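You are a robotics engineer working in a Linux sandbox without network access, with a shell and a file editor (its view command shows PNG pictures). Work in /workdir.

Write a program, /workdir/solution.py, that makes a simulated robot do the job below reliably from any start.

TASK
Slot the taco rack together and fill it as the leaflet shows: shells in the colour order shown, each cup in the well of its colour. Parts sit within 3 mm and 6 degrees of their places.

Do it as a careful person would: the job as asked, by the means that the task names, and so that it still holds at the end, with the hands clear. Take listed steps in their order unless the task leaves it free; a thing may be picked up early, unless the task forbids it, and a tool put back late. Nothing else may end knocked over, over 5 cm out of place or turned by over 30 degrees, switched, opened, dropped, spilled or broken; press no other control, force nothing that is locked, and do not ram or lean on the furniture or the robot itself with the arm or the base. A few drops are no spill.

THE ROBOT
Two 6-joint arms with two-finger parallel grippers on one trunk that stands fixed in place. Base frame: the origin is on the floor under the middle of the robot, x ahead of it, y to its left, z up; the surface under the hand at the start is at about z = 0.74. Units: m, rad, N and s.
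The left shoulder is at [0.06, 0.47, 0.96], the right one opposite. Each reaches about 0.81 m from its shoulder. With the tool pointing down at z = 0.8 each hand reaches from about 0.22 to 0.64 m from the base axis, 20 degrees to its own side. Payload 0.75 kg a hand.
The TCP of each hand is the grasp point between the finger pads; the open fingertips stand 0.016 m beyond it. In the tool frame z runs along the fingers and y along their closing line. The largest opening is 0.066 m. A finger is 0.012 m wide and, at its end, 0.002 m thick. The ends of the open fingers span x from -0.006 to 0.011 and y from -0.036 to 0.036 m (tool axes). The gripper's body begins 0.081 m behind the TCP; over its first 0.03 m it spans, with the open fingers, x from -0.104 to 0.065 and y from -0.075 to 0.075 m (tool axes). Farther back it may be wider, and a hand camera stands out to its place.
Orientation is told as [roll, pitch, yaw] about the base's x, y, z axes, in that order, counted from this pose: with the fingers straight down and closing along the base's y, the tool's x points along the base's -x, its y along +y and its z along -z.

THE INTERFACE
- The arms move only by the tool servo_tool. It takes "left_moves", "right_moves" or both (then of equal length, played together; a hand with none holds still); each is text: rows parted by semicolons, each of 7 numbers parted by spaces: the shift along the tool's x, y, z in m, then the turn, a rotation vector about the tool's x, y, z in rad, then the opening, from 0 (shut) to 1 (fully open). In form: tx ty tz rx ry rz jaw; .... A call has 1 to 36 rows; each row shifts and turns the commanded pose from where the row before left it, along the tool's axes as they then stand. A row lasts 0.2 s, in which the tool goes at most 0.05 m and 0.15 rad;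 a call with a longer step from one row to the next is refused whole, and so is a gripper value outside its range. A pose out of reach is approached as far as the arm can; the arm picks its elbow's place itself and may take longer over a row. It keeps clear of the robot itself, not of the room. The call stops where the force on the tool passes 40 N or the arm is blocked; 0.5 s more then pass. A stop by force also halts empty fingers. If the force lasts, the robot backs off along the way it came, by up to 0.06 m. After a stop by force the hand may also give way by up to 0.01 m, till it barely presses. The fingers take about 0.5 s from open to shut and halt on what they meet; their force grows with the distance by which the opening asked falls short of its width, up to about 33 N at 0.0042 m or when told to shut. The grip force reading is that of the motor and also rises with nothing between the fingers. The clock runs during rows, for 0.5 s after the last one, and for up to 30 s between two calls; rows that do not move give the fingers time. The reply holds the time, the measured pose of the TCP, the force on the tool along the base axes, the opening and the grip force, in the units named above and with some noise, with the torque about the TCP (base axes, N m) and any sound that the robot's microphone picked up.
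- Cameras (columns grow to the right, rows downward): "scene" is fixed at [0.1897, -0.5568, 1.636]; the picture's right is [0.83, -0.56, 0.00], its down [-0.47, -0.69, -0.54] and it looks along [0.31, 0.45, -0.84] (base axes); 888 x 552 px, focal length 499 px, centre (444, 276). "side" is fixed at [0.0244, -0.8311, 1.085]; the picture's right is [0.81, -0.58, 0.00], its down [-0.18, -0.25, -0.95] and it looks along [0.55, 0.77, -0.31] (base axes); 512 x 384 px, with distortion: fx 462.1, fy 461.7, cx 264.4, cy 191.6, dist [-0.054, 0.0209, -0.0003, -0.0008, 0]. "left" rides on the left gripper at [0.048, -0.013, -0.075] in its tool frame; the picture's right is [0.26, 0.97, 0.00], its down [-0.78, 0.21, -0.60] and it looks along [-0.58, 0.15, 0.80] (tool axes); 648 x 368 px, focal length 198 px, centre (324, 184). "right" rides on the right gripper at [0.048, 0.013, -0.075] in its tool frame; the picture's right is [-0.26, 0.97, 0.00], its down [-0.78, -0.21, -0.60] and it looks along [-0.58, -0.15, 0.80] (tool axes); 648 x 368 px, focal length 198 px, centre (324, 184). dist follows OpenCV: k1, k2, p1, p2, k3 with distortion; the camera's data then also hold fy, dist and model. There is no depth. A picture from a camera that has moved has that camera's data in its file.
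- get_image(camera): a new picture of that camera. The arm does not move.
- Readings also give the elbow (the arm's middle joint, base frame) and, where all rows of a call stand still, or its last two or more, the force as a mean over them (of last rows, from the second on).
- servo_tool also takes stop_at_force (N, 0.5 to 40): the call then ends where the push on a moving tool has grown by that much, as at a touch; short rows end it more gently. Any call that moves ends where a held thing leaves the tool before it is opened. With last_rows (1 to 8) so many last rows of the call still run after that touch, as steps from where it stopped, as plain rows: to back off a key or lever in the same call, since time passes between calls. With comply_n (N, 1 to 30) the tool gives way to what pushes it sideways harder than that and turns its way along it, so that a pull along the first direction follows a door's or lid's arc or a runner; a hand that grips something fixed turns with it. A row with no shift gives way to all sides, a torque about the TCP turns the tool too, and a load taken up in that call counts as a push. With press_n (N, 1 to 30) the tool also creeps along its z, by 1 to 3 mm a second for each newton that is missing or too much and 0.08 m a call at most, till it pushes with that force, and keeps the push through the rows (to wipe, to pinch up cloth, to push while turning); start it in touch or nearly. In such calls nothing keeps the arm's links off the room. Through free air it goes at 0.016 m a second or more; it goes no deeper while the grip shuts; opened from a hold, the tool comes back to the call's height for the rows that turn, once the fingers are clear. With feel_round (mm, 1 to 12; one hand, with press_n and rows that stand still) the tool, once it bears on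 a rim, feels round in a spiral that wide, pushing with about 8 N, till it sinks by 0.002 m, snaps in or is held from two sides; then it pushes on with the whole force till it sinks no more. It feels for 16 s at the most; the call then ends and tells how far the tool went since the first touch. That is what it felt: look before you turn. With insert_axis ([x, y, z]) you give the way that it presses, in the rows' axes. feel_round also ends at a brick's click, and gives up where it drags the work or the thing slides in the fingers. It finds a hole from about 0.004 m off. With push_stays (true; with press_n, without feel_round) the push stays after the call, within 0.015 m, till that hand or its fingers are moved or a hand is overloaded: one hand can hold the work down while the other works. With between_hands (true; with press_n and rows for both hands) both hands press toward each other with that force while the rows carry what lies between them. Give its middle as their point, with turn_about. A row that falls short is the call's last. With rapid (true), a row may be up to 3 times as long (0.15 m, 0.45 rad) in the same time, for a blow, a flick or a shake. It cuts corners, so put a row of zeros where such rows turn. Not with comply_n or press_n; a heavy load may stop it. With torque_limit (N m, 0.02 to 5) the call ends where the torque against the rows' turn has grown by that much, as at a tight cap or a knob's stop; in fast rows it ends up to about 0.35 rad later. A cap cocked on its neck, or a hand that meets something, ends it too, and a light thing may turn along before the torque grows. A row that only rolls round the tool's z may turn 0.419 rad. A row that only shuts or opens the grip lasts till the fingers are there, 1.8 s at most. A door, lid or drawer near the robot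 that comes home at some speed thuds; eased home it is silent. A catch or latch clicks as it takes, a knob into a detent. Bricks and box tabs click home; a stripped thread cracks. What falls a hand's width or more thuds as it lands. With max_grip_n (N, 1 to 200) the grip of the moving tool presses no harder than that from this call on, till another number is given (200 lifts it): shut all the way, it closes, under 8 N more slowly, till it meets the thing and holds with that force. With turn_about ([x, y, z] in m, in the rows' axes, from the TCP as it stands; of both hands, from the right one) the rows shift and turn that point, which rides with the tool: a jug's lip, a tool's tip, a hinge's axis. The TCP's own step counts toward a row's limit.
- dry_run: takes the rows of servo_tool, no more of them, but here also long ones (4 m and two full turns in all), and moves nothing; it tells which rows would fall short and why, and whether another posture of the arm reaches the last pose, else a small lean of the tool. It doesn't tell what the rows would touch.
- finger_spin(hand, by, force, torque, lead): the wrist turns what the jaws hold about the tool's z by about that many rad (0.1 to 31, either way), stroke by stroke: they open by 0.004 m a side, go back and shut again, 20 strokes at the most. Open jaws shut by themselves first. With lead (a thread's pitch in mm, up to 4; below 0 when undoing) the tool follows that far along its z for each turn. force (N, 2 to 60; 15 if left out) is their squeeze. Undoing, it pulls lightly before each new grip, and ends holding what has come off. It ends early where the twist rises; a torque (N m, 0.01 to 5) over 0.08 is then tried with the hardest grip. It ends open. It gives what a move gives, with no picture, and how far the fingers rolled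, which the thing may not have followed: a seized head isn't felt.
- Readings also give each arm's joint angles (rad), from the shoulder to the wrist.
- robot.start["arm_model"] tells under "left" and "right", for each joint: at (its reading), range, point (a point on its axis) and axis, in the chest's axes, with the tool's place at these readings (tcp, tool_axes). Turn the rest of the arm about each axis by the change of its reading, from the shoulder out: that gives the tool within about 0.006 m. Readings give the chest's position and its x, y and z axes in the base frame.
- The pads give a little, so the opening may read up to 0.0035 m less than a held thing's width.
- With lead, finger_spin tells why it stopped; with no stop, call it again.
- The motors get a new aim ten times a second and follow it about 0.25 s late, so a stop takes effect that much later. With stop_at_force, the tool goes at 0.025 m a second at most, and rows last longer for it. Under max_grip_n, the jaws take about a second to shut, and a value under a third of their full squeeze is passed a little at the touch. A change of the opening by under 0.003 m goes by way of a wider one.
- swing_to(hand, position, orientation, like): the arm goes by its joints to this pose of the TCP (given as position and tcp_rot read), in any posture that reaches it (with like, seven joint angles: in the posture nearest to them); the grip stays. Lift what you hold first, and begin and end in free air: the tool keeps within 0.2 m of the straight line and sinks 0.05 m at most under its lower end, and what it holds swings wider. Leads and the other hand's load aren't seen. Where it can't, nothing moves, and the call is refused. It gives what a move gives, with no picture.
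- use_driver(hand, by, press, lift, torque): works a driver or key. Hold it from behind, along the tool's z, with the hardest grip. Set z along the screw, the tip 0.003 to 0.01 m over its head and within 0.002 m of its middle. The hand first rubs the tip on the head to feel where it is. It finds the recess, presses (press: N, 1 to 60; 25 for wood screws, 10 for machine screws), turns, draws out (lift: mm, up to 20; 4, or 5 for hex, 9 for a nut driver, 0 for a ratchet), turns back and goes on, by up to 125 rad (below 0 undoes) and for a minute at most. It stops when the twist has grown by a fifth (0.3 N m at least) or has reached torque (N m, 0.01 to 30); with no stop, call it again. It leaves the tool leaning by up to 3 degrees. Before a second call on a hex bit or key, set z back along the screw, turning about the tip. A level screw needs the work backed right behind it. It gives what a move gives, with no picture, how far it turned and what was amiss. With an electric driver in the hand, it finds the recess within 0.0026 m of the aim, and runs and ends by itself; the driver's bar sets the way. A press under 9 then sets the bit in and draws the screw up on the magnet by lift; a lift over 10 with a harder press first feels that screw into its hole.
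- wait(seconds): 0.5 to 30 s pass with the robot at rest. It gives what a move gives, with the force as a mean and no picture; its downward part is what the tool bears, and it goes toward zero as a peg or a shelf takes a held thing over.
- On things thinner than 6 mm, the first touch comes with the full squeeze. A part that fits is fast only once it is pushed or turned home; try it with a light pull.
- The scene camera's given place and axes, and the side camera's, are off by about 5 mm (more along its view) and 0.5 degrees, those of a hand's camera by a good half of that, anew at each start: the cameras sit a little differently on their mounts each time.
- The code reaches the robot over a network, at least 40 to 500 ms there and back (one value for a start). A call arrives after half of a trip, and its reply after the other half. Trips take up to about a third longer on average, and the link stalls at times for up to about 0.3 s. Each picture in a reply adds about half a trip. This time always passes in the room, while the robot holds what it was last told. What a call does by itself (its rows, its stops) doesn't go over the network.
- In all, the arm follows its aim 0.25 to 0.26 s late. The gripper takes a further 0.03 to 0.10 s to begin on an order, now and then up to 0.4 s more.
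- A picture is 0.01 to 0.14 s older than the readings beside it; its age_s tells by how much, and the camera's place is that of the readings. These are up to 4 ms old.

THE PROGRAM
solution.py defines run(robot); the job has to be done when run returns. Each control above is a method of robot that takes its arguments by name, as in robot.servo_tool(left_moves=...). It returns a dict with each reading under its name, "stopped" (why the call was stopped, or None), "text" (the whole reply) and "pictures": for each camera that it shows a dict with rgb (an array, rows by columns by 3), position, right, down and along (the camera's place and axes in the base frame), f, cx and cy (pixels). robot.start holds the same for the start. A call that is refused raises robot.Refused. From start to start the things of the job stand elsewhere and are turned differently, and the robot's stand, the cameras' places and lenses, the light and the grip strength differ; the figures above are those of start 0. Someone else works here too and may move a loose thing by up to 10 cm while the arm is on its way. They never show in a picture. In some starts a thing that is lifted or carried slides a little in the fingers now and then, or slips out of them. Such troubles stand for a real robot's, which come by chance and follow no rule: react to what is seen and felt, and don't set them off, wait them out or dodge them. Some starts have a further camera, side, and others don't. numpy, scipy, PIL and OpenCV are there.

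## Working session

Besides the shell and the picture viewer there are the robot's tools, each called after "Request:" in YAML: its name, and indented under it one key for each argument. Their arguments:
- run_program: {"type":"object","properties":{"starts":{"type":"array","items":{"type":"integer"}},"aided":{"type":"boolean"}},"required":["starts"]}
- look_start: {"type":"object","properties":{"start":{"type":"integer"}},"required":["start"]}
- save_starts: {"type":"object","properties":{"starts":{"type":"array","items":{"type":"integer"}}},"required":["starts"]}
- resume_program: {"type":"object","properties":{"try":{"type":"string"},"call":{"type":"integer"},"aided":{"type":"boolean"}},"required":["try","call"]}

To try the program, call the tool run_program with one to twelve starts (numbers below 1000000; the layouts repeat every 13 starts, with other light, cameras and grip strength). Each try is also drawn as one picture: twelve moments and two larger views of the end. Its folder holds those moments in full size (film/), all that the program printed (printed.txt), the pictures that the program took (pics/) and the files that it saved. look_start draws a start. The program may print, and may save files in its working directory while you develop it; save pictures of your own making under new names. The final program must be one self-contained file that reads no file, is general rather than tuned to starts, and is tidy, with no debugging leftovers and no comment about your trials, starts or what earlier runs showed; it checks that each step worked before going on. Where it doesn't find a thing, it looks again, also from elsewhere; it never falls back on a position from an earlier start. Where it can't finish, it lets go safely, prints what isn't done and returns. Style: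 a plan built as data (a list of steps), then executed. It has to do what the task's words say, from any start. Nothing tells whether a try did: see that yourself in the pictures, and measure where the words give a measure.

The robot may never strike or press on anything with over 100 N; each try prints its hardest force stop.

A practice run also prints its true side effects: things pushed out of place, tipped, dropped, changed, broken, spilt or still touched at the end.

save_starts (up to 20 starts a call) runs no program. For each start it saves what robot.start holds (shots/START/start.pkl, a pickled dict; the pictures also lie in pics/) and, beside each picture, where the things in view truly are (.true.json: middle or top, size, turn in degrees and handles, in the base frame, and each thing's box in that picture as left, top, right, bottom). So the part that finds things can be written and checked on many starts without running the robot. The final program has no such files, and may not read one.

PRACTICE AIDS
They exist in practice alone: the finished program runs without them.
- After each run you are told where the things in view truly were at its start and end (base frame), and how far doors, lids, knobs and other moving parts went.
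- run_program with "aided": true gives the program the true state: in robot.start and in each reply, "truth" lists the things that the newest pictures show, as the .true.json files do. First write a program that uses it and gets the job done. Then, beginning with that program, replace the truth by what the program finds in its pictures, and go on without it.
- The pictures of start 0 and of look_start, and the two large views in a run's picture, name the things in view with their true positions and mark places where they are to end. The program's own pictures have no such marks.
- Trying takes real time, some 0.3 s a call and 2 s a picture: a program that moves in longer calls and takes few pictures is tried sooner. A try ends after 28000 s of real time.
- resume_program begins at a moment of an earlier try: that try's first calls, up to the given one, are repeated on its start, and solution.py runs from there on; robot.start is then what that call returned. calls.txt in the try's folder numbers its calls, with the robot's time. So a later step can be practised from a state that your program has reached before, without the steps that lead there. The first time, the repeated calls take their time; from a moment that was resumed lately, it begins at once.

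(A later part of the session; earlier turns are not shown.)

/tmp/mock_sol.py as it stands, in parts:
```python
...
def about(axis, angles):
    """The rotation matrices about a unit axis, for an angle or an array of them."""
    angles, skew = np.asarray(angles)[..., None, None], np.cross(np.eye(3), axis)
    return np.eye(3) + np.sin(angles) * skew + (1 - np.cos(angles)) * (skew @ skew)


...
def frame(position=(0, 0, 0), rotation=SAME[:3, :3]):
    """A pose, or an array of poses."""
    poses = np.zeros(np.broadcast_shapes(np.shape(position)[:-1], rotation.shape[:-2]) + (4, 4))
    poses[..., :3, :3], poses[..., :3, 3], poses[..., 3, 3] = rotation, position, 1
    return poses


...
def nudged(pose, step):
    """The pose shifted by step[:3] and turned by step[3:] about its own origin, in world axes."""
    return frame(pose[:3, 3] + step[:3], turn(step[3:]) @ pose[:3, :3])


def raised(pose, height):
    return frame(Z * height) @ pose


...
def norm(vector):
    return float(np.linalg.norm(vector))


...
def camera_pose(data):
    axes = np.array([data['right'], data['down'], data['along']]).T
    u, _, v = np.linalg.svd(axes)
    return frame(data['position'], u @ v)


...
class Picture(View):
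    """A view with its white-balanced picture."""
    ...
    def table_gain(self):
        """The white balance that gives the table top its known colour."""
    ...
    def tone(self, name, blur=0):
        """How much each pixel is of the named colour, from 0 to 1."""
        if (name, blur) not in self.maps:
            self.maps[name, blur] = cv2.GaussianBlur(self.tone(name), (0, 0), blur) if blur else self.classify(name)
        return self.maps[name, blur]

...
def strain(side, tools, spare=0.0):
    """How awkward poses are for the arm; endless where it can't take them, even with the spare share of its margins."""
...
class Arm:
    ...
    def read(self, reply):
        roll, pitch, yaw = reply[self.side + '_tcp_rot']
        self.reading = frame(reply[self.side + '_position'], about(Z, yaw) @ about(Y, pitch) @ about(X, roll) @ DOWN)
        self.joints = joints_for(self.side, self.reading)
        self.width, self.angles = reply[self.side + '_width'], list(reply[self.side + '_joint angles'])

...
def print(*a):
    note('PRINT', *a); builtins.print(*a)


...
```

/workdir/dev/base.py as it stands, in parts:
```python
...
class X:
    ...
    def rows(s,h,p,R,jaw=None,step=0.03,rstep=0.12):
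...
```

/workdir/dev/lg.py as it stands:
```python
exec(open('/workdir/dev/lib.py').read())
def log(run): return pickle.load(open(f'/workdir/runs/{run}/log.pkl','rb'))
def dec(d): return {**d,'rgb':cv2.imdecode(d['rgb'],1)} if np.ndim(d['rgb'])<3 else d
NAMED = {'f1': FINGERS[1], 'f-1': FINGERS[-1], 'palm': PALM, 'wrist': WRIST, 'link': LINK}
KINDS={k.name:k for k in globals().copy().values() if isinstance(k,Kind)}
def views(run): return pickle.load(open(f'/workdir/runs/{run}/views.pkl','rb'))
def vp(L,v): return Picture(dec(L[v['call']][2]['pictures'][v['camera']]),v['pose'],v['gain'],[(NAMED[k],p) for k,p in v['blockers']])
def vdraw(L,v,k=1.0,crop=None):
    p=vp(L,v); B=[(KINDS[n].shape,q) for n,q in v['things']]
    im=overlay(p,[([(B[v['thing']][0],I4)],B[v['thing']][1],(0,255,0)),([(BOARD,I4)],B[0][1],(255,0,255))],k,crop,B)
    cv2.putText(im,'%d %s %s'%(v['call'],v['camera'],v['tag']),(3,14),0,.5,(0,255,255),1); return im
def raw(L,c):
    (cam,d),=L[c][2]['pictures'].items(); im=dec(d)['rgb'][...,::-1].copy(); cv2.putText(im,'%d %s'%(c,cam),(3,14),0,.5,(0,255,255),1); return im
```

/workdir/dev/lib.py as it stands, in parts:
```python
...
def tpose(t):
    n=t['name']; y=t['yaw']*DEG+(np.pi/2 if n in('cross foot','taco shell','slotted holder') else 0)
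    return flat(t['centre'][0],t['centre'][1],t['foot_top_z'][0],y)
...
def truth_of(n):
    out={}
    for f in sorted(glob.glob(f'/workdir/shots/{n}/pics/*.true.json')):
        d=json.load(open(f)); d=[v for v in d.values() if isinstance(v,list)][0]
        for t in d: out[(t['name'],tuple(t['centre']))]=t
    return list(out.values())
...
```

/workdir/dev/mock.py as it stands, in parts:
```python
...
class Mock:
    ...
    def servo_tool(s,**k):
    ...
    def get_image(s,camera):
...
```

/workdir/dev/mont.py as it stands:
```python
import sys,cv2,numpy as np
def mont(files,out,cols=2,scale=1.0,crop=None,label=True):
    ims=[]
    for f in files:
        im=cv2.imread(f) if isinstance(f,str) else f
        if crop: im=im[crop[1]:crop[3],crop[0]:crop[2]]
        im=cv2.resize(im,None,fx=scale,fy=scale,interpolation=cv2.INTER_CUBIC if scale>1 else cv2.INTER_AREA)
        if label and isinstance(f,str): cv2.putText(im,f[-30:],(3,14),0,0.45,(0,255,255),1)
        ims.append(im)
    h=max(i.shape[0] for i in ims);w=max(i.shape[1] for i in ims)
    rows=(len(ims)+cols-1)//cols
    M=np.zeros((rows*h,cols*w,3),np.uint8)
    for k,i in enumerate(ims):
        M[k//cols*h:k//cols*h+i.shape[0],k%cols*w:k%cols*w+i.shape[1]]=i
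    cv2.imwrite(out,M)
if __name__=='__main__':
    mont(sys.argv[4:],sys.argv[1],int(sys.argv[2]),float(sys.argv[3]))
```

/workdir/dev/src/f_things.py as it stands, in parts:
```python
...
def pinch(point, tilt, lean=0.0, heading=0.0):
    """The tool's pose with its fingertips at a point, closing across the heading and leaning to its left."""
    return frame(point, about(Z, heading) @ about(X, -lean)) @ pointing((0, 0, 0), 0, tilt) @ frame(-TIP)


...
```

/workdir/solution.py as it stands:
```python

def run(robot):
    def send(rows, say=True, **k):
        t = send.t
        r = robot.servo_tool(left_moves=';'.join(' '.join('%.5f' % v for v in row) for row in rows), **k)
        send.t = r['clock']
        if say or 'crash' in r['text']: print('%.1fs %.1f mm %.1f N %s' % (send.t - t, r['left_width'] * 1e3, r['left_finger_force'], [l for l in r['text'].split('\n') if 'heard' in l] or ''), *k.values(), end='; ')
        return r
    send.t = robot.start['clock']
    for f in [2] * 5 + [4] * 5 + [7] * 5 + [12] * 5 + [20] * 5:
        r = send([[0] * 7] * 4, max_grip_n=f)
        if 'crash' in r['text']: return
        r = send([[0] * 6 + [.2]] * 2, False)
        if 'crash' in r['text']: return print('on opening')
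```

Request:
resume_program:
  try: "009_start4"
  call: 78

```text
start 4: the program ran to its end; ended at 290 s after 5 calls; force stops 0; side effects: taco shell2 broken; bit~0/0 is still touched; picture: runs/015_start4/film.png
truly, at the start (base frame, m): taco board middle [0.594, -0.055, 0.749], turned 85.0 degrees; cross foot middle [0.457, 0.241, 0.767], turned -110.0 degrees; notched rail middle [0.481, 0.307, 0.768], turned -20.0 degrees; cross foot middle [0.446, 0.208, 0.767], turned -110.0 degrees; notched rail middle [0.469, 0.274, 0.768], turned -20.0 degrees; taco shell middle [0.401, -0.274, 0.771], turned -179.0 degrees; taco shell middle [0.645, -0.378, 0.771], turned -108.0 degrees; taco shell middle [0.328, -0.058, 0.771], turned -169.0 degrees; taco shell middle [0.599, -0.285, 0.771], turned -86.0 degrees; guacamole cup middle [0.442, 0.106, 0.76], turned 164.0 degrees; salsa cup middle [0.439, -0.103, 0.76], turned -33.0 degrees; slotted holder middle [0.463, 0.258, 0.751], turned -110.0 degrees
truly, at the end (base frame, m): taco board middle [0.594, -0.055, 0.749], turned 85.0 degrees; cross foot middle [0.457, 0.241, 0.767], turned -110.0 degrees; notched rail middle [0.481, 0.307, 0.768], turned -20.0 degrees; cross foot middle [0.446, 0.208, 0.767], turned -110.0 degrees; notched rail middle [0.469, 0.274, 0.768], turned -20.0 degrees; taco shell middle [0.401, -0.274, 0.771], turned -179.0 degrees; taco shell middle [0.645, -0.378, 0.771], turned -108.0 degrees; taco shell middle [-0.5, 10.5, -59.969], turned -169.0 degrees; taco shell middle [0.599, -0.285, 0.771], turned -86.0 degrees; guacamole cup middle [0.442, 0.106, 0.76], turned 164.0 degrees; salsa cup middle [0.439, -0.103, 0.76], turned -33.0 degrees; slotted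 holder middle [0.463, 0.258, 0.751], turned -110.0 degrees; turntable middle [0.525, -0.615, 0.759], turned -90.0 degrees
3.0s 2.1 mm 3.9 N  2; 1.9s 2.1 mm 4.6 N  2; 2.5s 7.3 mm 25.6 N ['heard: crash'] 2;
```

```bash
cd /workdir && cat > /tmp/x.py <<'E'

def run(robot):
    r = robot.start
    roll, pitch, yaw = r['left_tcp_rot']
    R = about(Z, yaw) @ about(Y, pitch) @ about(X, roll) @ DOWN
    d = R.T @ -Z * 0.002
    for i in range(20):
        r = robot.servo_tool(left_moves='%.5f %.5f %.5f 0 0 0 0; 0 0 0 0 0 0 0; 0 0 0 0 0 0 0' % tuple(d))
        print('%d z %.4f F %s w %.1f' % (2 * i + 2, r['left_position'][2], np.round(r['left_force']).astype(int), r['left_width'] * 1e3), end='; ')
        if 'crash' in r['text']: return print('crash')
E
cat dev/src/[a-f]*.py /tmp/x.py > solution.py
```

```text
(no output)
```

Request:
resume_program:
  try: "009_start4"
  call: 79

```text
start 4: the program ran to its end; ended at 308 s after 20 calls; force stops 0; side effects: taco shell2 is still touched; picture: runs/016_start4/film.png
truly, at the start (base frame, m): taco board middle [0.594, -0.055, 0.749], turned 85.0 degrees; cross foot middle [0.457, 0.241, 0.767], turned -110.0 degrees; notched rail middle [0.481, 0.307, 0.768], turned -20.0 degrees; cross foot middle [0.446, 0.208, 0.767], turned -110.0 degrees; notched rail middle [0.469, 0.274, 0.768], turned -20.0 degrees; taco shell middle [0.401, -0.274, 0.771], turned -179.0 degrees; taco shell middle [0.645, -0.378, 0.771], turned -108.0 degrees; taco shell middle [0.328, -0.058, 0.771], turned -169.0 degrees; taco shell middle [0.599, -0.285, 0.771], turned -86.0 degrees; guacamole cup middle [0.442, 0.106, 0.76], turned 164.0 degrees; salsa cup middle [0.439, -0.103, 0.76], turned -33.0 degrees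; slotted holder middle [0.463, 0.258, 0.751], turned -110.0 degrees
truly, at the end (base frame, m): taco board middle [0.594, -0.055, 0.749], turned 85.0 degrees; cross foot middle [0.457, 0.241, 0.767], turned -110.0 degrees; notched rail middle [0.481, 0.307, 0.768], turned -20.0 degrees; cross foot middle [0.446, 0.208, 0.767], turned -110.0 degrees; notched rail middle [0.469, 0.274, 0.768], turned -20.0 degrees; taco shell middle [0.401, -0.274, 0.771], turned -179.0 degrees; taco shell middle [0.645, -0.378, 0.771], turned -108.0 degrees; taco shell middle [0.337, -0.073, 0.771], turned -168.0 degrees; taco shell middle [0.599, -0.285, 0.771], turned -86.0 degrees; guacamole cup middle [0.442, 0.106, 0.76], turned 164.0 degrees; salsa cup middle [0.439, -0.103, 0.76], turned -33.0 degrees; slotted holder middle [0.463, 0.258, 0.751], turned -110.0 degrees; turntable middle [0.525, -0.615, 0.759], turned -90.0 degrees
2 z 0.8000 F [-3  4  4] w 1.4; 4 z 0.8001 F [-3  6  8] w 1.4; 6 z 0.8002 F [-2  6  9] w 1.4; 8 z 0.7999 F [-3  5 10] w 1.4; 10 z 0.7999 F [-3  7 13] w 1.4; 12 z 0.7998 F [-3  7 16] w 1.4; 14 z 0.7997 F [-3  4 15] w 1.4; 16 z 0.7996 F [-2  4 16] w 1.4; 18 z 0.7996 F [-3  6 18] w 1.4; 20 z 0.7997 F [-3  6 19] w 1.4; 22 z 0.7997 F [-3  7 20] w 1.4; 24 z 0.7993 F [-2  5 20] w 1.4; 26 z 0.7994 F [-4  6 21] w 1.4; 28 z 0.7992 F [-3  7 23] w 1.4; 30 z 0.7993 F [-4  9 23] w 1.4; 32 z 0.7992 F [-4  8 24] w 1.4; 34 z 0.7990 F [-4  5 24] w 1.4; 36 z 0.7991 F [-4  8 25] w 1.4; 38 z 0.7992 F [-4  6 26] w 1.4; 40 z 0.7988 F [-4 10 28] w 1.4;
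```

```bash
cd /workdir && cat > /tmp/x.py <<'E'

def run(robot):
    def send(rows, say=True, **k):
        t = send.t
        r = robot.servo_tool(left_moves=';'.join(' '.join('%.5f' % v for v in row) for row in rows), **k)
        send.t = r['clock']
        if say or 'crash' in r['text']: print('%.1fs %.1f %.1fN%s' % (send.t - t, r['left_width'] * 1e3, r['left_finger_force'], ' CRASH' * ('crash' in r['text'])), end='; ')
        return r
    send.t = robot.start['clock']
    def move(a, b, jaw, n=6):
        step = gap(a, b); rows = []; last = a
        for _ in range(n):
            rows.append([*(step.reshape(2, 3) @ last[:3, :3]).ravel() / n, jaw]); last = nudged(last, step / n)
        return rows
    now = YELLOW_SHELL.grips.tool[48]
    up = raised(now, 0.03)
    new = pinch((0, 0, 0.040), 15 * DEG)
    send(move(now, up, 0.3) + move(up, raised(new, 0.05), 1), False)
    for f in (1, 2, 2, 4, 7, 12):
        print('\nfree', f, end=': ')
        for i in range(5):
            if send([[0, 0, 0.0002 * (-1) ** i, 0, 0, 0, 0]], **({} if i else {'max_grip_n': f}))['left_width'] < 0.002: break
        send([[0] * 6 + [1]] * 2, False)
    send(move(raised(new, 0.05), new, 0.8), False)
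    for f in (2, 4, 7, 12):
        print('\nshell', f, end=': ')
        for i in range(6):
            r = send([[0] * 7] * 4, max_grip_n=f)
            if 'crash' in r['text']: return
            send([[0] * 6 + [.8]] * 5, False, max_grip_n=200)
E
cat dev/src/[a-f]*.py /tmp/x.py > solution.py
```

```text
(no output)
```

Request:
resume_program:
  try: "009_start4"
  call: 78

```text
start 4: the program ran to its end; ended at 327 s after 15 calls; force stops 0; side effects: taco shell2 broken; picture: runs/017_start4/film.png
truly, at the start (base frame, m): taco board middle [0.594, -0.055, 0.749], turned 85.0 degrees; cross foot middle [0.457, 0.241, 0.767], turned -110.0 degrees; notched rail middle [0.481, 0.307, 0.768], turned -20.0 degrees; cross foot middle [0.446, 0.208, 0.767], turned -110.0 degrees; notched rail middle [0.469, 0.274, 0.768], turned -20.0 degrees; taco shell middle [0.401, -0.274, 0.771], turned -179.0 degrees; taco shell middle [0.645, -0.378, 0.771], turned -108.0 degrees; taco shell middle [0.328, -0.058, 0.771], turned -169.0 degrees; taco shell middle [0.599, -0.285, 0.771], turned -86.0 degrees; guacamole cup middle [0.442, 0.106, 0.76], turned 164.0 degrees; salsa cup middle [0.439, -0.103, 0.76], turned -33.0 degrees; slotted holder middle [0.463, 0.258, 0.751], turned -110.0 degrees
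truly, at the end (base frame, m): taco board middle [0.594, -0.055, 0.749], turned 85.0 degrees; cross foot middle [0.457, 0.241, 0.767], turned -110.0 degrees; notched rail middle [0.481, 0.307, 0.768], turned -20.0 degrees; cross foot middle [0.446, 0.208, 0.767], turned -110.0 degrees; notched rail middle [0.469, 0.274, 0.768], turned -20.0 degrees; taco shell middle [0.401, -0.274, 0.771], turned -179.0 degrees; taco shell middle [0.645, -0.378, 0.771], turned -108.0 degrees; taco shell middle [-0.5, 10.5, -59.969], turned -169.0 degrees; taco shell middle [0.599, -0.285, 0.771], turned -86.0 degrees; guacamole cup middle [0.442, 0.106, 0.76], turned 164.0 degrees; salsa cup middle [0.439, -0.103, 0.76], turned -33.0 degrees; slotted holder middle [0.463, 0.258, 0.751], turned -110.0 degrees; turntable middle [0.525, -0.615, 0.759], turned -90.0 degrees

free 1: 5.0s 0.0 0.0N; 
free 2: 5.0s 0.0 6.2N; 
free 2: 4.7s 0.0 0.0N; 
free 4: 4.9s 0.0 9.1N; 
free 7: 5.0s 0.0 0.0N; 
free 12: 3.9s 0.0 17.9N; 
shell 2: 3.3s 19.9 0.1N CRASH;
```

```bash
cd /workdir && tail -8 runs/011_start1/calls.txt; cat > solution.py <<'E'
def run(robot):
    print(robot.start['right_width'], robot.start['right_finger_force'])
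    r = robot.servo_tool(right_moves='0 0 0 0 0 0 0;0 0 0 0 0 0 0;0 0 0 0 0 0 0', max_grip_n=200)
    print(r['right_width'], r['right_finger_force'], 'crash' in r['text'])
E
```

```text
59 220.8 s servo_tool
60 225.0 s servo_tool
61 225.2 s get_image
62 228.1 s servo_tool
63 229.5 s servo_tool
64 229.6 s get_image
65 229.8 s get_image
66 231.0 s servo_tool
```

Request:
resume_program:
  try: "011_start1"
  call: 62

```text
start 1: the program ran to its end; ended at 229 s after 1 calls; force stops 0; side effects: taco shell2 broken; picture: runs/018_start1/film.png
truly, at the start (base frame, m): taco board middle [0.622, -0.109, 0.749], turned -90.0 degrees; cross foot middle [0.571, 0.163, 0.767], turned -95.0 degrees; notched rail middle [0.577, 0.233, 0.768], turned -5.0 degrees; cross foot middle [0.568, 0.128, 0.767], turned -95.0 degrees; notched rail middle [0.574, 0.198, 0.768], turned -5.0 degrees; taco shell middle [0.678, -0.427, 0.771], turned 87.0 degrees; taco shell middle [0.433, -0.491, 0.771], turned -112.0 degrees; taco shell middle [0.292, -0.117, 0.771], turned -160.0 degrees; taco shell middle [0.41, -0.331, 0.771], turned -169.0 degrees; guacamole cup middle [0.572, -0.34, 0.76], turned -62.0 degrees; salsa cup middle [0.467, 0.027, 0.76], turned -112.0 degrees; slotted holder middle [0.572, 0.181, 0.751], turned -95.0 degrees
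truly, at the end (base frame, m): taco board middle [0.622, -0.109, 0.749], turned -90.0 degrees; cross foot middle [0.571, 0.163, 0.767], turned -95.0 degrees; notched rail middle [0.577, 0.233, 0.768], turned -5.0 degrees; cross foot middle [0.568, 0.128, 0.767], turned -95.0 degrees; notched rail middle [0.574, 0.198, 0.768], turned -5.0 degrees; taco shell middle [0.678, -0.427, 0.771], turned 87.0 degrees; taco shell middle [0.433, -0.491, 0.771], turned -112.0 degrees; taco shell middle [-0.5, 10.45, -59.969], turned -160.0 degrees; taco shell middle [0.41, -0.331, 0.771], turned -169.0 degrees; guacamole cup middle [0.572, -0.34, 0.76], turned -62.0 degrees; salsa cup middle [0.467, 0.027, 0.76], turned -112.0 degrees; slotted holder middle [0.572, 0.181, 0.751], turned -95.0 degrees
0.0318 3.7
0.0 25.7 True
```

```bash
cd /workdir && tail -6 runs/013_start1/calls.txt; tail -7 runs/010_start1/calls.txt; cat > solution.py <<'E'
import numpy as np
def run(robot):
    def send(rows, say=True, **k):
        t = send.t
        r = robot.servo_tool(left_moves=';'.join(' '.join('%.5f' % v for v in row) for row in rows), **k)
        send.t = r['clock']
        if say or 'crash' in r['text']: print('%.1fs %.1f %.1fN%s' % (send.t - t, r['left_width'] * 1e3, r['left_finger_force'], ' CRASH' * ('crash' in r['text'])), end='; ')
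        return r
    send.t = robot.start['clock']
    for end in (1.0, 0.5, 0.1):
        print('\n', end, end=': ')
        for i in range(6):
            send([[0] * 6 + [9 / 66]] * 2, False)
            r = send([[0] * 6 + [v / 66] for v in np.linspace(6, end, 16)] + [[0] * 6 + [end / 66]] * 2)
            if 'crash' in r['text']: return
E
```

```text
58 219.2 s servo_tool
59 220.8 s servo_tool
60 225.0 s servo_tool
61 231.4 s servo_tool
62 232.4 s servo_tool
63 238.1 s servo_tool
58 219.2 s servo_tool
59 220.8 s servo_tool
60 222.6 s servo_tool
61 223.8 s servo_tool
62 225.7 s servo_tool
63 226.9 s servo_tool
64 228.7 s servo_tool
```

Request:
resume_program:
  try: "009_start4"
  call: 78

```text
start 4: the program ran to its end; ended at 287 s after 2 calls; force stops 0; side effects: taco shell2 broken; bit~0/0 is still touched; picture: runs/019_start4/film.png
truly, at the start (base frame, m): taco board middle [0.594, -0.055, 0.749], turned 85.0 degrees; cross foot middle [0.457, 0.241, 0.767], turned -110.0 degrees; notched rail middle [0.481, 0.307, 0.768], turned -20.0 degrees; cross foot middle [0.446, 0.208, 0.767], turned -110.0 degrees; notched rail middle [0.469, 0.274, 0.768], turned -20.0 degrees; taco shell middle [0.401, -0.274, 0.771], turned -179.0 degrees; taco shell middle [0.645, -0.378, 0.771], turned -108.0 degrees; taco shell middle [0.328, -0.058, 0.771], turned -169.0 degrees; taco shell middle [0.599, -0.285, 0.771], turned -86.0 degrees; guacamole cup middle [0.442, 0.106, 0.76], turned 164.0 degrees; salsa cup middle [0.439, -0.103, 0.76], turned -33.0 degrees; slotted holder middle [0.463, 0.258, 0.751], turned -110.0 degrees
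truly, at the end (base frame, m): taco board middle [0.594, -0.055, 0.749], turned 85.0 degrees; cross foot middle [0.457, 0.241, 0.767], turned -110.0 degrees; notched rail middle [0.481, 0.307, 0.768], turned -20.0 degrees; cross foot middle [0.446, 0.208, 0.767], turned -110.0 degrees; notched rail middle [0.469, 0.274, 0.768], turned -20.0 degrees; taco shell middle [0.401, -0.274, 0.771], turned -179.0 degrees; taco shell middle [0.645, -0.378, 0.771], turned -108.0 degrees; taco shell middle [-0.5, 10.5, -59.969], turned -168.0 degrees; taco shell middle [0.599, -0.285, 0.771], turned -86.0 degrees; guacamole cup middle [0.442, 0.106, 0.76], turned 164.0 degrees; salsa cup middle [0.439, -0.103, 0.76], turned -33.0 degrees; slotted holder middle [0.463, 0.258, 0.751], turned -110.0 degrees; turntable middle [0.525, -0.615, 0.759], turned -90.0 degrees

 1.0: 5.2s 3.8 30.0N CRASH;
```

```bash
cd /workdir && cat > /tmp/h.py <<'E'

class Raw:
    def __init__(s, robot, side): s.robot, s.side, s.t = robot, side, robot.start['clock']
    def send(s, rows, say=True, **k):
        r = s.robot.servo_tool(**{s.side + '_moves': ';'.join(' '.join('%.5f' % v for v in row) for row in rows)}, **k)
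        if say or 'crash' in r['text']: print('%.1f %.1fN%s' % (r[s.side + '_width'] * 1e3, r[s.side + '_finger_force'], ' CRASH' * ('crash' in r['text'])), end='; ')
        s.t = r['clock']
        if 'crash' in r['text']: raise StopIteration
        return r
def move(a, b, jaw, n=6):
    step = gap(a, b); rows = []; last = a
    for _ in range(n):
        rows.append([*(step.reshape(2, 3) @ last[:3, :3]).ravel() / n, jaw]); last = nudged(last, step / n)
    return rows
def jaws(*ws): return [[0] * 6 + [w / 66] for w in ws]
def run(robot):
    try: trial(robot)
    except StopIteration: pass
E
cat > /tmp/x.py <<'E'
def trial(robot):
    a = Raw(robot, 'left')
    now = YELLOW_SHELL.grips.tool[48]
    up = raised(now, 0.03)
    new = pinch((0, 0, 0.040), 15 * DEG)
    a.send(move(now, up, 0.3) + move(up, raised(new, 0.05), .8) + move(raised(new, 0.05), new, 0.8), False)
    for f in (1, 2, 3, 4, 5, 6, 8):
        print('\n', f, end=': ')
        for i in range(6):
            a.send(jaws(40, 40), False, max_grip_n=200)
            a.send(jaws(*np.linspace(36, 29, 24), 29, 29), max_grip_n=f)
E
cat dev/src/[a-f]*.py /tmp/h.py /tmp/x.py > solution.py
```

```text
(no output)
```

Request:
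resume_program:
  try: "009_start4"
  call: 78

```text
start 4: the program ran to its end; ended at 292 s after 3 calls; force stops 0; side effects: taco shell2 broken; picture: runs/020_start4/film.png
truly, at the start (base frame, m): taco board middle [0.594, -0.055, 0.749], turned 85.0 degrees; cross foot middle [0.457, 0.241, 0.767], turned -110.0 degrees; notched rail middle [0.481, 0.307, 0.768], turned -20.0 degrees; cross foot middle [0.446, 0.208, 0.767], turned -110.0 degrees; notched rail middle [0.469, 0.274, 0.768], turned -20.0 degrees; taco shell middle [0.401, -0.274, 0.771], turned -179.0 degrees; taco shell middle [0.645, -0.378, 0.771], turned -108.0 degrees; taco shell middle [0.328, -0.058, 0.771], turned -169.0 degrees; taco shell middle [0.599, -0.285, 0.771], turned -86.0 degrees; guacamole cup middle [0.442, 0.106, 0.76], turned 164.0 degrees; salsa cup middle [0.439, -0.103, 0.76], turned -33.0 degrees; slotted holder middle [0.463, 0.258, 0.751], turned -110.0 degrees
truly, at the end (base frame, m): taco board middle [0.594, -0.055, 0.749], turned 85.0 degrees; cross foot middle [0.457, 0.241, 0.767], turned -110.0 degrees; notched rail middle [0.481, 0.307, 0.768], turned -20.0 degrees; cross foot middle [0.446, 0.208, 0.767], turned -110.0 degrees; notched rail middle [0.469, 0.274, 0.768], turned -20.0 degrees; taco shell middle [0.401, -0.274, 0.771], turned -179.0 degrees; taco shell middle [0.645, -0.378, 0.771], turned -108.0 degrees; taco shell middle [-0.5, 10.5, -59.969], turned -169.0 degrees; taco shell middle [0.599, -0.285, 0.771], turned -86.0 degrees; guacamole cup middle [0.442, 0.106, 0.76], turned 164.0 degrees; salsa cup middle [0.439, -0.103, 0.76], turned -33.0 degrees; slotted holder middle [0.463, 0.258, 0.751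], turned -110.0 degrees; turntable middle [0.525, -0.615, 0.759], turned -90.0 degrees

 1: 29.0 0.1N CRASH;
```

```bash
cd /workdir && cat > /tmp/x.py <<'E'
def trial(robot):
    a = Raw(robot, 'left')
    now = YELLOW_SHELL.grips.tool[48]
    up = raised(now, 0.03)
    new = pinch((0, 0, 0.040), 15 * DEG)
    a.send(move(now, up, 0.3) + move(up, raised(new, 0.05), .8) + move(raised(new, 0.05), new, 0.8), False)
    for w in np.arange(33.5, 28, -0.08):
        a.send(jaws(39, 39), False)
        print('%.1f>' % w, end='')
        a.send(jaws(*(w + np.array([2, 1.5, 1.1, .8, .6, .4, .3, .2, .1, 0, 0, 0]))))
E
cat dev/src/[a-f]*.py /tmp/h.py /tmp/x.py > solution.py
```

```text
(no output)
```

Request:
resume_program:
  try: "009_start4"
  call: 78

```text
start 4: the program ran to its end; ended at 493 s after 89 calls; force stops 0; side effects: taco shell2 broken; picture: runs/021_start4/film.png
truly, at the start (base frame, m): taco board middle [0.594, -0.055, 0.749], turned 85.0 degrees; cross foot middle [0.457, 0.241, 0.767], turned -110.0 degrees; notched rail middle [0.481, 0.307, 0.768], turned -20.0 degrees; cross foot middle [0.446, 0.208, 0.767], turned -110.0 degrees; notched rail middle [0.469, 0.274, 0.768], turned -20.0 degrees; taco shell middle [0.401, -0.274, 0.771], turned -179.0 degrees; taco shell middle [0.645, -0.378, 0.771], turned -108.0 degrees; taco shell middle [0.328, -0.058, 0.771], turned -169.0 degrees; taco shell middle [0.599, -0.285, 0.771], turned -86.0 degrees; guacamole cup middle [0.442, 0.106, 0.76], turned 164.0 degrees; salsa cup middle [0.439, -0.103, 0.76], turned -33.0 degrees; slotted holder middle [0.463, 0.258, 0.751], turned -110.0 degrees
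truly, at the end (base frame, m): taco board middle [0.594, -0.055, 0.749], turned 85.0 degrees; cross foot middle [0.457, 0.241, 0.767], turned -110.0 degrees; notched rail middle [0.481, 0.307, 0.768], turned -20.0 degrees; cross foot middle [0.446, 0.208, 0.767], turned -110.0 degrees; notched rail middle [0.469, 0.274, 0.768], turned -20.0 degrees; taco shell middle [0.401, -0.274, 0.771], turned -179.0 degrees; taco shell middle [0.645, -0.378, 0.771], turned -108.0 degrees; taco shell middle [-0.5, 10.5, -59.969], turned -169.0 degrees; taco shell middle [0.599, -0.285, 0.771], turned -86.0 degrees; guacamole cup middle [0.442, 0.106, 0.76], turned 164.0 degrees; salsa cup middle [0.439, -0.103, 0.76], turned -33.0 degrees; slotted holder middle [0.463, 0.258, 0.751], turned -110.0 degrees; turntable middle [0.525, -0.615, 0.759], turned -90.0 degrees
33.5>33.9 0.1N; 33.4>33.6 0.0N; 33.3>33.6 0.1N; 33.3>32.9 0.0N; 33.2>33.9 0.0N; 33.1>33.9 0.1N; 33.0>32.9 0.0N; 32.9>32.9 0.0N; 32.9>32.9 0.1N; 32.8>32.9 0.1N; 32.7>32.9 0.1N; 32.6>33.3 0.0N; 32.5>33.3 0.0N; 32.5>33.3 0.1N; 32.4>32.5 0.1N; 32.3>32.5 0.1N; 32.2>32.5 0.0N; 32.1>32.5 0.0N; 32.1>32.5 0.0N; 32.0>32.5 0.1N; 31.9>32.5 0.0N; 31.8>32.5 0.0N; 31.7>31.8 0.1N; 31.7>31.8 0.0N; 31.6>32.2 0.0N; 31.5>32.2 0.1N; 31.4>32.2 0.0N; 31.3>31.5 0.0N; 31.3>31.8 0.1N; 31.2>31.8 0.1N; 31.1>31.1 0.1N; 31.0>31.1 0.1N; 30.9>32.2 0.0N; 30.9>31.1 0.0N; 30.8>31.1 0.1N; 30.7>31.1 0.1N; 30.6>31.1 0.0N; 30.5>31.1 0.1N; 30.5>31.1 0.1N; 30.4>31.1 0.1N; 30.3>30.8 0.0N; 30.2>30.8 0.1N; 30.1>30.8 0.2N; 30.1>29.7 0.1N CRASH;
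```

```bash
cd /workdir && cat >> /tmp/h.py <<'E'
def shell_truth(robot, side, near):
    r = robot.get_image(camera=side)
    ts = [t for t in r['truth'] if 'shell' in t['name']]
    t = min(ts, key=lambda t: norm(np.array(t['centre'][:2]) - r[side + '_position'][:2]))
    print('[shell', np.round((np.array(t['centre']) - r[side + '_position']) * 1e3).astype(int), 'z', t['foot_top_z'][0], 'yaw', t['yaw'], 'tilt', t['tilt'], ']')
E
cat > /tmp/x.py <<'E'
def trial(robot):
    a = Raw(robot, 'left')
    now = YELLOW_SHELL.grips.tool[48]
    up = raised(now, 0.03)
    for tilt, w in ((0, 31), (0, 32), (0, 33), (0, 34), (15, 32), (30, 32)):
        new = pinch((0, 0, 0.022), tilt * DEG)
        if now is not None: a.send(move(now, up, 0.3), False)
        now = None
        a.send(move(up, raised(new, 0.06), .8) + move(raised(new, 0.06), new, 0.8, 10), False)
        print(tilt, w, end=': ')
        a.send(jaws(w + 2, w + 1, w + .5, w, w))
        a.send(move(new, raised(new, 0.055), w / 66, 20))
        shell_truth(robot, 'left', 0)
        top = raised(new, 0.055)
        side = frame((0.03, 0.03, 0.01)) @ top
        a.send(move(top, side, w / 66, 2) + move(side, top, w / 66, 2))
        shell_truth(robot, 'left', 0)
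        a.send(move(top, new, w / 66, 20), False)
        a.send(jaws(53, 53), False)
        up = raised(new, 0.06)
        a.send(move(new, up, .8), False)
    new = pinch((0, 0, 0.040), 0)
    a.send(move(up, raised(new, 0.04), .8) + move(raised(new, 0.04), new, 0.8, 10), False)
    for i in range(12):
        a.send(jaws(0, 0), max_grip_n=1)
        a.send(jaws(40, 40), False)
E
cat dev/src/[a-f]*.py /tmp/h.py /tmp/x.py > solution.py
```

```text
(no output)
```

Request:
resume_program:
  try: "009_start4"
  call: 78
  aided: true

```text
start 4: the program crashed; ended at 293 s after 5 calls; force stops 0; side effects: taco shell2 is still touched; picture: runs/022_start4/film.png
truly, at the start (base frame, m): taco board middle [0.594, -0.055, 0.749], turned 85.0 degrees; cross foot middle [0.457, 0.241, 0.767], turned -110.0 degrees; notched rail middle [0.481, 0.307, 0.768], turned -20.0 degrees; cross foot middle [0.446, 0.208, 0.767], turned -110.0 degrees; notched rail middle [0.469, 0.274, 0.768], turned -20.0 degrees; taco shell middle [0.401, -0.274, 0.771], turned -179.0 degrees; taco shell middle [0.645, -0.378, 0.771], turned -108.0 degrees; taco shell middle [0.328, -0.058, 0.771], turned -169.0 degrees; taco shell middle [0.599, -0.285, 0.771], turned -86.0 degrees; guacamole cup middle [0.442, 0.106, 0.76], turned 164.0 degrees; salsa cup middle [0.439, -0.103, 0.76], turned -33.0 degrees; slotted holder middle [0.463, 0.258, 0.751], turned -110.0 degrees
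truly, at the end (base frame, m): taco board middle [0.594, -0.055, 0.749], turned 85.0 degrees; cross foot middle [0.457, 0.241, 0.767], turned -110.0 degrees; notched rail middle [0.481, 0.307, 0.768], turned -20.0 degrees; cross foot middle [0.446, 0.208, 0.767], turned -110.0 degrees; notched rail middle [0.469, 0.274, 0.768], turned -20.0 degrees; taco shell middle [0.401, -0.274, 0.771], turned -179.0 degrees; taco shell middle [0.645, -0.378, 0.771], turned -108.0 degrees; taco shell middle [0.329, -0.06, 0.787], turned -168.0 degrees; taco shell middle [0.599, -0.285, 0.771], turned -86.0 degrees; guacamole cup middle [0.442, 0.106, 0.76], turned 164.0 degrees; salsa cup middle [0.439, -0.103, 0.76], turned -33.0 degrees; slotted holder middle [0.463, 0.258, 0.751], turned -110.0 degrees; turntable middle [0.525, -0.615, 0.759], turned -90.0 degrees
0 31: 31.1 0.0N; 31.1 0.1N; Traceback (most recent call last):
  File "<frozen runpy>", line 203, in _run_module_as_main
  File "<frozen runpy>", line 88, in _run_code
  File "solution.py", line 1104, in run
    try: trial(robot)
         ~~~~~^^^^^^^
  File "solution.py", line 1123, in trial
    shell_truth(robot, 'left', 0)
    ~~~~~~~~~~~^^^^^^^^^^^^^^^^^^
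  File "solution.py", line 1109, in shell_truth
    t = min(ts, key=lambda t: norm(np.array(t['centre'][:2]) - r[side + '_position'][:2]))
  File "solution.py", line 1109, in <lambda>
    t = min(ts, key=lambda t: norm(np.array(t['centre'][:2]) - r[side + '_position'][:2]))
                                                               ~^^^^^^^^^^^^^^^^^^^^
KeyError: 'left_position'
```

```bash
cd /workdir && python - <<'E'
s=open('/tmp/h.py').read()
s=s.replace("        s.t = r['clock']\n","        s.t = r['clock']; Raw.last = r\n").replace("r[side + '_position']","Raw.last[side + '_position']")
open('/tmp/h.py','w').write(s)
s=open('/tmp/x.py').read()
s=s.replace("((0, 31), (0, 32), (0, 33), (0, 34), (15, 32), (30, 32))","((0, 28), (0, 29), (0, 30), (0, 31), (0, 32), (15, 29.5), (30, 29.5))").replace("        a.send(move(new, raised(new, 0.055)","        shell_truth(robot, 'left', 0)\n        a.send(move(new, raised(new, 0.055)").replace("0.022), tilt","0.012), tilt").replace("0.055","0.07").replace("0.06)","0.075)")
s=s.replace("((0, 28), (0, 29), (0, 30), (0, 31), (0, 32),","((0, 31), (0, 30), (0, 32), (0, 29),")
open('/tmp/x.py','w').write(s)
E
cat dev/src/[a-f]*.py /tmp/h.py /tmp/x.py > solution.py
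```

```text
(no output)
```

Request:
resume_program:
  try: "009_start4"
  call: 78
  aided: true

```text
start 4: the program ran to its end; ended at 377 s after 45 calls; force stops 0; side effects: taco shell2 broken; bit~0/0 is still touched; picture: runs/023_start4/film.png
truly, at the start (base frame, m): taco board middle [0.594, -0.055, 0.749], turned 85.0 degrees; cross foot middle [0.457, 0.241, 0.767], turned -110.0 degrees; notched rail middle [0.481, 0.307, 0.768], turned -20.0 degrees; cross foot middle [0.446, 0.208, 0.767], turned -110.0 degrees; notched rail middle [0.469, 0.274, 0.768], turned -20.0 degrees; taco shell middle [0.401, -0.274, 0.771], turned -179.0 degrees; taco shell middle [0.645, -0.378, 0.771], turned -108.0 degrees; taco shell middle [0.328, -0.058, 0.771], turned -169.0 degrees; taco shell middle [0.599, -0.285, 0.771], turned -86.0 degrees; guacamole cup middle [0.442, 0.106, 0.76], turned 164.0 degrees; salsa cup middle [0.439, -0.103, 0.76], turned -33.0 degrees; slotted holder middle [0.463, 0.258, 0.751], turned -110.0 degrees
truly, at the end (base frame, m): taco board middle [0.594, -0.055, 0.749], turned 85.0 degrees; cross foot middle [0.457, 0.241, 0.767], turned -110.0 degrees; notched rail middle [0.481, 0.307, 0.768], turned -20.0 degrees; cross foot middle [0.446, 0.208, 0.767], turned -110.0 degrees; notched rail middle [0.469, 0.274, 0.768], turned -20.0 degrees; taco shell middle [0.401, -0.274, 0.771], turned -179.0 degrees; taco shell middle [0.645, -0.378, 0.771], turned -108.0 degrees; taco shell middle [-0.5, 10.498, -59.969], turned -168.0 degrees; taco shell middle [0.599, -0.285, 0.771], turned -86.0 degrees; guacamole cup middle [0.442, 0.106, 0.76], turned 164.0 degrees; salsa cup middle [0.439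, -0.103, 0.76], turned -33.0 degrees; slotted holder middle [0.463, 0.258, 0.751], turned -110.0 degrees; turntable middle [0.525, -0.615, 0.759], turned -90.0 degrees
0 31: 31.1 0.0N; [shell [-6 -3 13] z 0.74 yaw -169.0 tilt 0 ]
31.5 0.6N; [shell [ -4  -8 -21] z 0.756 yaw -168.0 tilt 2 ]
31.5 0.0N; [shell [ -4  -8 -25] z 0.772 yaw -169.0 tilt 1 ]
0 30: 29.7 0.1N; [shell [-5 -6  8] z 0.74 yaw -168.0 tilt 0 ]
29.7 0.4N; [shell [ -2 -11 -14] z 0.78 yaw -168.0 tilt 1 ]
29.7 0.4N; [shell [ -3 -11 -15] z 0.779 yaw -169.0 tilt 1 ]
0 32: 31.8 0.1N; [shell [ -2 -14  13] z 0.74 yaw -169.0 tilt 0 ]
31.8 0.2N; [shell [ -1 -17 -23] z 0.75 yaw -169.0 tilt 2 ]
31.8 0.1N; [shell [ -1 -18 -23] z 0.769 yaw -169.0 tilt 3 ]
0 29: 29.0 0.1N; [shell [ -3 -16  14] z 0.74 yaw -168.0 tilt 0 ]
29.0 0.0N; [shell [ -1 -21 -11] z 0.77 yaw -168.0 tilt 1 ]
29.0 0.5N; [shell [ -1 -20 -12] z 0.778 yaw -168.0 tilt 0 ]
15 29.5: 29.7 0.1N; [shell [ -1 -26  11] z 0.74 yaw -168.0 tilt 0 ]
29.0 0.1N CRASH;
```

```bash
cd /workdir && export OMP_NUM_THREADS=1 && cat > /tmp/a.py <<'E'
exec(open('/workdir/dev/lg.py').read())
for run in ('009_start4','009_start9','009_start1'):
    L=log(run); cur={'left':[None,[]],'right':[None,[]]}; out=[]
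    for n,k,r in L[1:]:
        if n!='servo_tool': continue
        for s in cur:
            if s+'_moves' in k:
                j=float(k[s+'_moves'].split()[-1])
                if j!=cur[s][0]:
                    if cur[s][0] not in (None,0,1): out.append('%.1f:%s'%(cur[s][0]*66,' '.join('%.1f'%w for w in cur[s][1])))
                    cur[s]=[j,[]]
            cur[s][1].append(r[s+'_width']*1e3)
    print(run,' | '.join(out))
E
python /tmp/a.py; ls runs/023_start4/pics | tail -4
```

```text
009_start4 33.0:32.9 | 33.0:32.9 | 33.0:32.9 | 33.0:32.9 | 20.0:19.9 19.9 19.9 19.9 | 8.0:8.8 8.8 8.8 8.8 8.8 8.8 8.8 8.8 8.8 8.8 8.8 8.8 8.8 8.8 8.8 8.8 8.8 | 64.0:64.0 64.0 | 40.0:39.9 39.9 39.9 39.9 39.9 | 40.0:39.5 39.5 | 40.0:39.5 39.5 39.5 39.2 | 40.0:39.9 39.9 | 50.0:50.0 50.0 50.0 50.0 50.0 49.7 | 50.0:50.0 50.0 | 50.0:50.0 50.0 50.0 50.0 50.4 | 50.0:50.0 50.0 | 22.0:22.0 22.0 22.0 22.0 | 64.0:63.7 63.7 63.7 63.7 63.7 63.7 63.7 63.7 63.7 63.7 63.7 63.7 63.7 63.7 63.7 63.7 63.7 63.7 63.7 63.7 63.7 63.7 63.7 63.7 63.7 63.7 63.7 63.7 63.7 63.7 63.7 63.7 63.7 63.7 63.7 63.7 63.7 63.7 63.7 63.7 63.7 63.7 63.7 63.7 63.7 63.7 63.7 63.7 63.7 63.7 63.7 63.7 63.7 63.7 63.7 63.7 63.7 63.7 63.7 63.7 63.7 63.7 63.7 63.7 63.7 63.7 63.7 63.7 63.7 63.7 63.7 63.7 63.7 63.7 63.7 63.7 63.7 63.7 | 18.0:17.8 17.8 | 22.0:22.4 22.4 22.4 22.4 22.4 22.4 | 18.0:17.8 17.8 | 22.0:22.4 22.4 22.4 22.4 22.4 | 18.0:17.8 17.8
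009_start9 33.0:33.0 | 33.0:33.0 | 33.0:33.0 | 33.0:33.0 | 33.0:33.0 | 33.0:33.0 | 40.0:40.1 40.1 40.1 39.8 | 40.0:40.1 40.1 | 40.0:40.1 40.1 39.8 | 40.0:40.5 40.5 | 40.0:40.1 40.1 40.1 40.1 | 40.0:40.1 40.1 | 40.0:40.1 40.1 39.8 | 40.0:40.5 40.5 | 40.0:40.1 40.1 40.1 | 40.0:40.1 40.1 | 40.0:40.1 40.1 40.1 40.1 | 40.0:40.1 40.1 | 40.0:40.1 40.1 40.1 | 40.0:40.1 40.1 | 40.0:40.1 40.1 40.1 | 40.0:40.5 40.5 | 64.0:63.9 63.9 63.9 63.9 63.9 63.9 63.9 63.9 63.9 63.9 63.9 63.9 63.9 63.9 63.9 63.9 63.9 63.9 63.9 63.9 63.9 63.9 63.9 63.9 63.9 63.9 63.9 63.9 63.9 63.9 63.9 63.9 63.9 63.9 63.9 63.9 63.9 63.9 63.9 63.9 63.9 63.9 63.9 63.9 63.9 63.9 63.9 63.9 63.9 63.9 63.9 63.9 63.9 63.9 63.9 63.9 63.9 63.9 63.9 63.9 63.9 63.9 63.9 63.9 63.9 63.9 63.9 63.9 63.9 63.9 63.9 63.9 63.9 63.9 63.9 63.9 63.9 63.9 63.9 63.9 63.9 63.9 63.9 63.9 63.9
009_start1 33.0:32.9 | 33.0:32.9 | 20.0:20.0 20.0 20.0 20.0 | 8.0:8.1 8.1 | 64.0:63.6 63.6 | 38.0:37.7 37.7 37.7 37.4 | 38.0:38.1 38.1 | 50.0:50.0 50.0 50.0 | 50.0:50.0 50.0
142_left.json
142_left.png
149_left.json
149_left.png
```

```bash
cd /workdir && export OMP_NUM_THREADS=1 && sed -n 1,25p dev/tp.py && cat > /tmp/a.py <<'E'
exec(open('/workdir/dev/lib.py').read())
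for n in range(13):
    out=[]
    for t in truth_of(n):
        if 'shell' not in t['name']: continue
        p=tpose(t); best=None
        for lean in (0,4,10,15,20,30):
          for tilt in (0,15,30,45,60):
            for side in SHOULDERS:
                tools=np.array([p@tw@pinch((0,0,.022),tilt*DEG,l*lean*DEG) for tw in HALF_TURNS for l in (1,-1)])
                c=strain(side,tools)+strain(side,raised(tools,.05))
                if np.isfinite(c.min()) and best is None: best='%s t%d l%d'%(side[0],tilt,lean)
        out.append('(%2.0f,%3.0f) %-10s'%(p[0,3]*100,p[1,3]*100,best))
    print(n,' '.join(out))
E
python /tmp/a.py
```

```text
exec(open('/workdir/dev/lib.py').read())
Ls=pickle.load(open('/workdir/dev/layouts.pkl','rb'))
def world(n):
    T=[]
    for t in Ls[n]:
        if not any(t['name']==u['name'] and norm(np.subtract(t['centre'],u['centre']))<.012 for u in T): T.append(t)
    g=lambda name:[level(tpose(t)) for t in T if t['name']==name]
    board=Thing(BOARD_KIND,g('taco board')[0]); H=g('slotted holder')[0]
    if carry(inverse(H),g('cross foot')[0][:3,3])[1]>0: H=H@HALF_TURNS[1]
    holder=Thing(HOLDER_KIND,H)
    parts=[Thing(k,frame((0,y,.006)),holder) for k,y in HOLDER_STOCK]
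    sh=g('taco shell')
    parts+=[Thing(k,p) for k,p in zip([YELLOW_SHELL,PURPLE_SHELL]*2,sh)]+[Thing(RED_CUP,g('salsa cup')[0]),Thing(GREEN_CUP,g('guacamole cup')[0])]
    c=carry(board.pose,BOARD.corners); lf=Thing(LEAFLET_KIND,flat(c[:,0].max()+.02,board.pose[1,3],TABLE,0))
    return board,holder,lf,parts
def draw(things,ways=(),k=420):
    im=np.full((int(.75*k),int(1.15*k),3),255,np.uint8)
    P=lambda p:np.int32(np.c_[(.52-p[:,1])*k,(.87-p[:,0])*k])
    cv2.line(im,*map(tuple,P(np.array([[.17,.5],[.17,-.6]]))),(0,0,0))
    for w,c in ways: cv2.polylines(im,[P(carry(w,at_height(oblong(.34,.146),0)))],True,c,1); cv2.circle(im,tuple(P(carry(w,[[.1285,0,0]]))[0]),3,c,-1)
    for t,c in things: cv2.polylines(im,[cv2.convexHull(P(carry(t.pose,t.kind.shape.corners)))],True,c,1)
    return im
if __name__=='__main__':
    ims=[]
    for n in map(int,sys.argv[1:]):
0 (74,-41) r t45 l0   (71,-30) r t45 l4   (46,-31) r t0 l0    (55,-44) r t0 l0   
1 (68,-43) r t15 l0   (43,-49) r t0 l0    (29,-12) r t0 l0    (41,-33) r t0 l0   
2 (70,-46) r t30 l0   (63,-34) r t15 l0   (48,-29) r t0 l0    (49,-45) r t0 l0   
3 (79,-42) r t45 l30  (73,-29) r t45 l0   (54,-29) r t0 l0    (43,-40) r t0 l0   
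4 (40,-27) r t0 l0    (64,-38) r t15 l0   (33, -6) r t0 l0    (60,-28) r t0 l0   
5 (69,-52) r t0 l15   (73,-36) r t30 l0   (58,-45) r t0 l0    (39,-39) r t0 l0   
6 (54,-36) r t0 l0    (71,-29) r t0 l30   (52,-24) r t0 l0    (33,-12) r t0 l0   
7 (63,-45) r t0 l0    (67,-29) r t30 l0   (50,-28) r t0 l0    (43,-41) r t0 l0   
8 (67,-51) r t15 l10  (67,-35) r t15 l0   (48,-35) r t0 l0    (32,-39) r t0 l0   
9 (70,-40) r t30 l0   (63,-29) r t15 l0   (32, -7) r t0 l0    (45,-42) r t0 l0   
10 (59,-43) r t0 l0    (68,-31) r t30 l0   (35,-39) r t0 l0    (35,-20) r t0 l0   
11 (60,-28) r t15 l0   (63,-16) r t30 l0   (32, -4) l t0 l0    (44,-30) r t0 l0   
12 (62,-46) r t0 l0    (66,-34) r t30 l0   (36,-29) r t0 l0    (50,-34) r t0 l0   
```

```bash
cd /workdir && export OMP_NUM_THREADS=1 OPENBLAS_NUM_THREADS=1 && cat > /tmp/a.py <<'E'
exec(open('/workdir/dev/lg.py').read())
ims=[]
for n in (0,1,2,3,4,5,6,7,8,9,10,12):
    L=log('009_start%d'%n)
    c=next(i for i,(nm,k,r) in enumerate(L) if nm=='get_image' and k['camera']=='scene'); r=L[c][2]
    d=dec(r['pictures']['scene']); p=Picture(d,camera_pose(d),Picture(d,camera_pose(d)).table_gain())
    t=[t for t in r['truth'] if t['name']=='salsa cup']
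    if not t: print(n,'no cup'); continue
    b=t[0]['box']; x,y=(b[0]+b[2])//2,(b[1]+b[3])//2
    crop=lambda im:cv2.resize(im[y-32:y+32,x-40:x+40],None,fx=2,fy=2,interpolation=cv2.INTER_NEAREST)
    g=lambda m:cv2.cvtColor((m*255).astype(np.uint8),cv2.COLOR_GRAY2BGR)
    im=np.vstack([crop((np.clip(p.rgb[...,::-1],0,1)*255).astype(np.uint8)),crop(g(p.tone('red'))),crop(g(p.tone('wood'))),crop(g(p.tone('table')))])
    cv2.putText(im,str(n),(3,14),0,.5,(255,0,0),2); ims.append(im)
cv2.imwrite('/workdir/dev/v/a.png',np.hstack(ims))
E
python /tmp/a.py; grep -h 'cand red' runs/009_start{2,6,8,9,12}/notes.txt | cut -c1-170 | awk 'NR%4==1' | head -20
```

```text
[5 10s]   cand red cup 0.36 [ 47 -11] T[ -8 -13   0] y0 t0 | 0.20 [ 67 -22] T[ 158 -163    0] y0 t0
[16 71s]   cand red cup 0.21 [ 68 -20] T[ 169 -148    0] y0 t0
[5 10s]   cand red cup 0.32 [40 29] T[ 6 11  0] y-0 t0 | 0.30 [41 32] T[13 42  0] y-0 t0
[16 69s]   cand red cup 0.34 [ 58 -14] T[  76 -449    0] y-0 t0 | 0.26 [ 61 -13] T[ 213 -405    0] y-0 t0
[28 101s]   cand red cup 
[37 122s]   cand red cup 0.32 [41 32] T[13 42  0] y-0 t0
[48 148s]   cand red cup 0.33 [ 58 -14] T[ 182 -417    0] y-0 t0 | 0.26 [ 61 -13] T[ 213 -404    0] y-0 t0 | 0.20 [ 46 -44] T[  58 -714    0] y-0 t0
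[60 181s]   cand red cup 
[69 202s]   cand red cup 0.28 [41 32] T[13 43  0] y-0 t0
[80 228s]   cand red cup 0.32 [ 58 -14] T[  75 -450    0] y-0 t0 | 0.24 [ 46 -44] T[  59 -714    0] y-0 t0
[12 76s]   cand red cup 
[21 98s]   cand red cup 
[32 126s]   cand red cup 
[5 10s]   cand red cup 0.33 [46 13] T[23  1  0] y-0 t0 | 0.22 [44 10] T[  6 -23   0] y-0 t0
[16 75s]   cand red cup 
[28 107s]   cand red cup 
[136 398s]   cand red cup 
[12 71s]   cand red cup 
[21 100s]   cand red cup 
[32 126s]   cand red cup Traceback (most recent call last):
  File "/tmp/a.py", line 9, in <module>
    b=t[0]['box']; x,y=(b[0]+b[2])//2,(b[1]+b[3])//2
      ~~~~^^^^^^^
KeyError: 'box'
```

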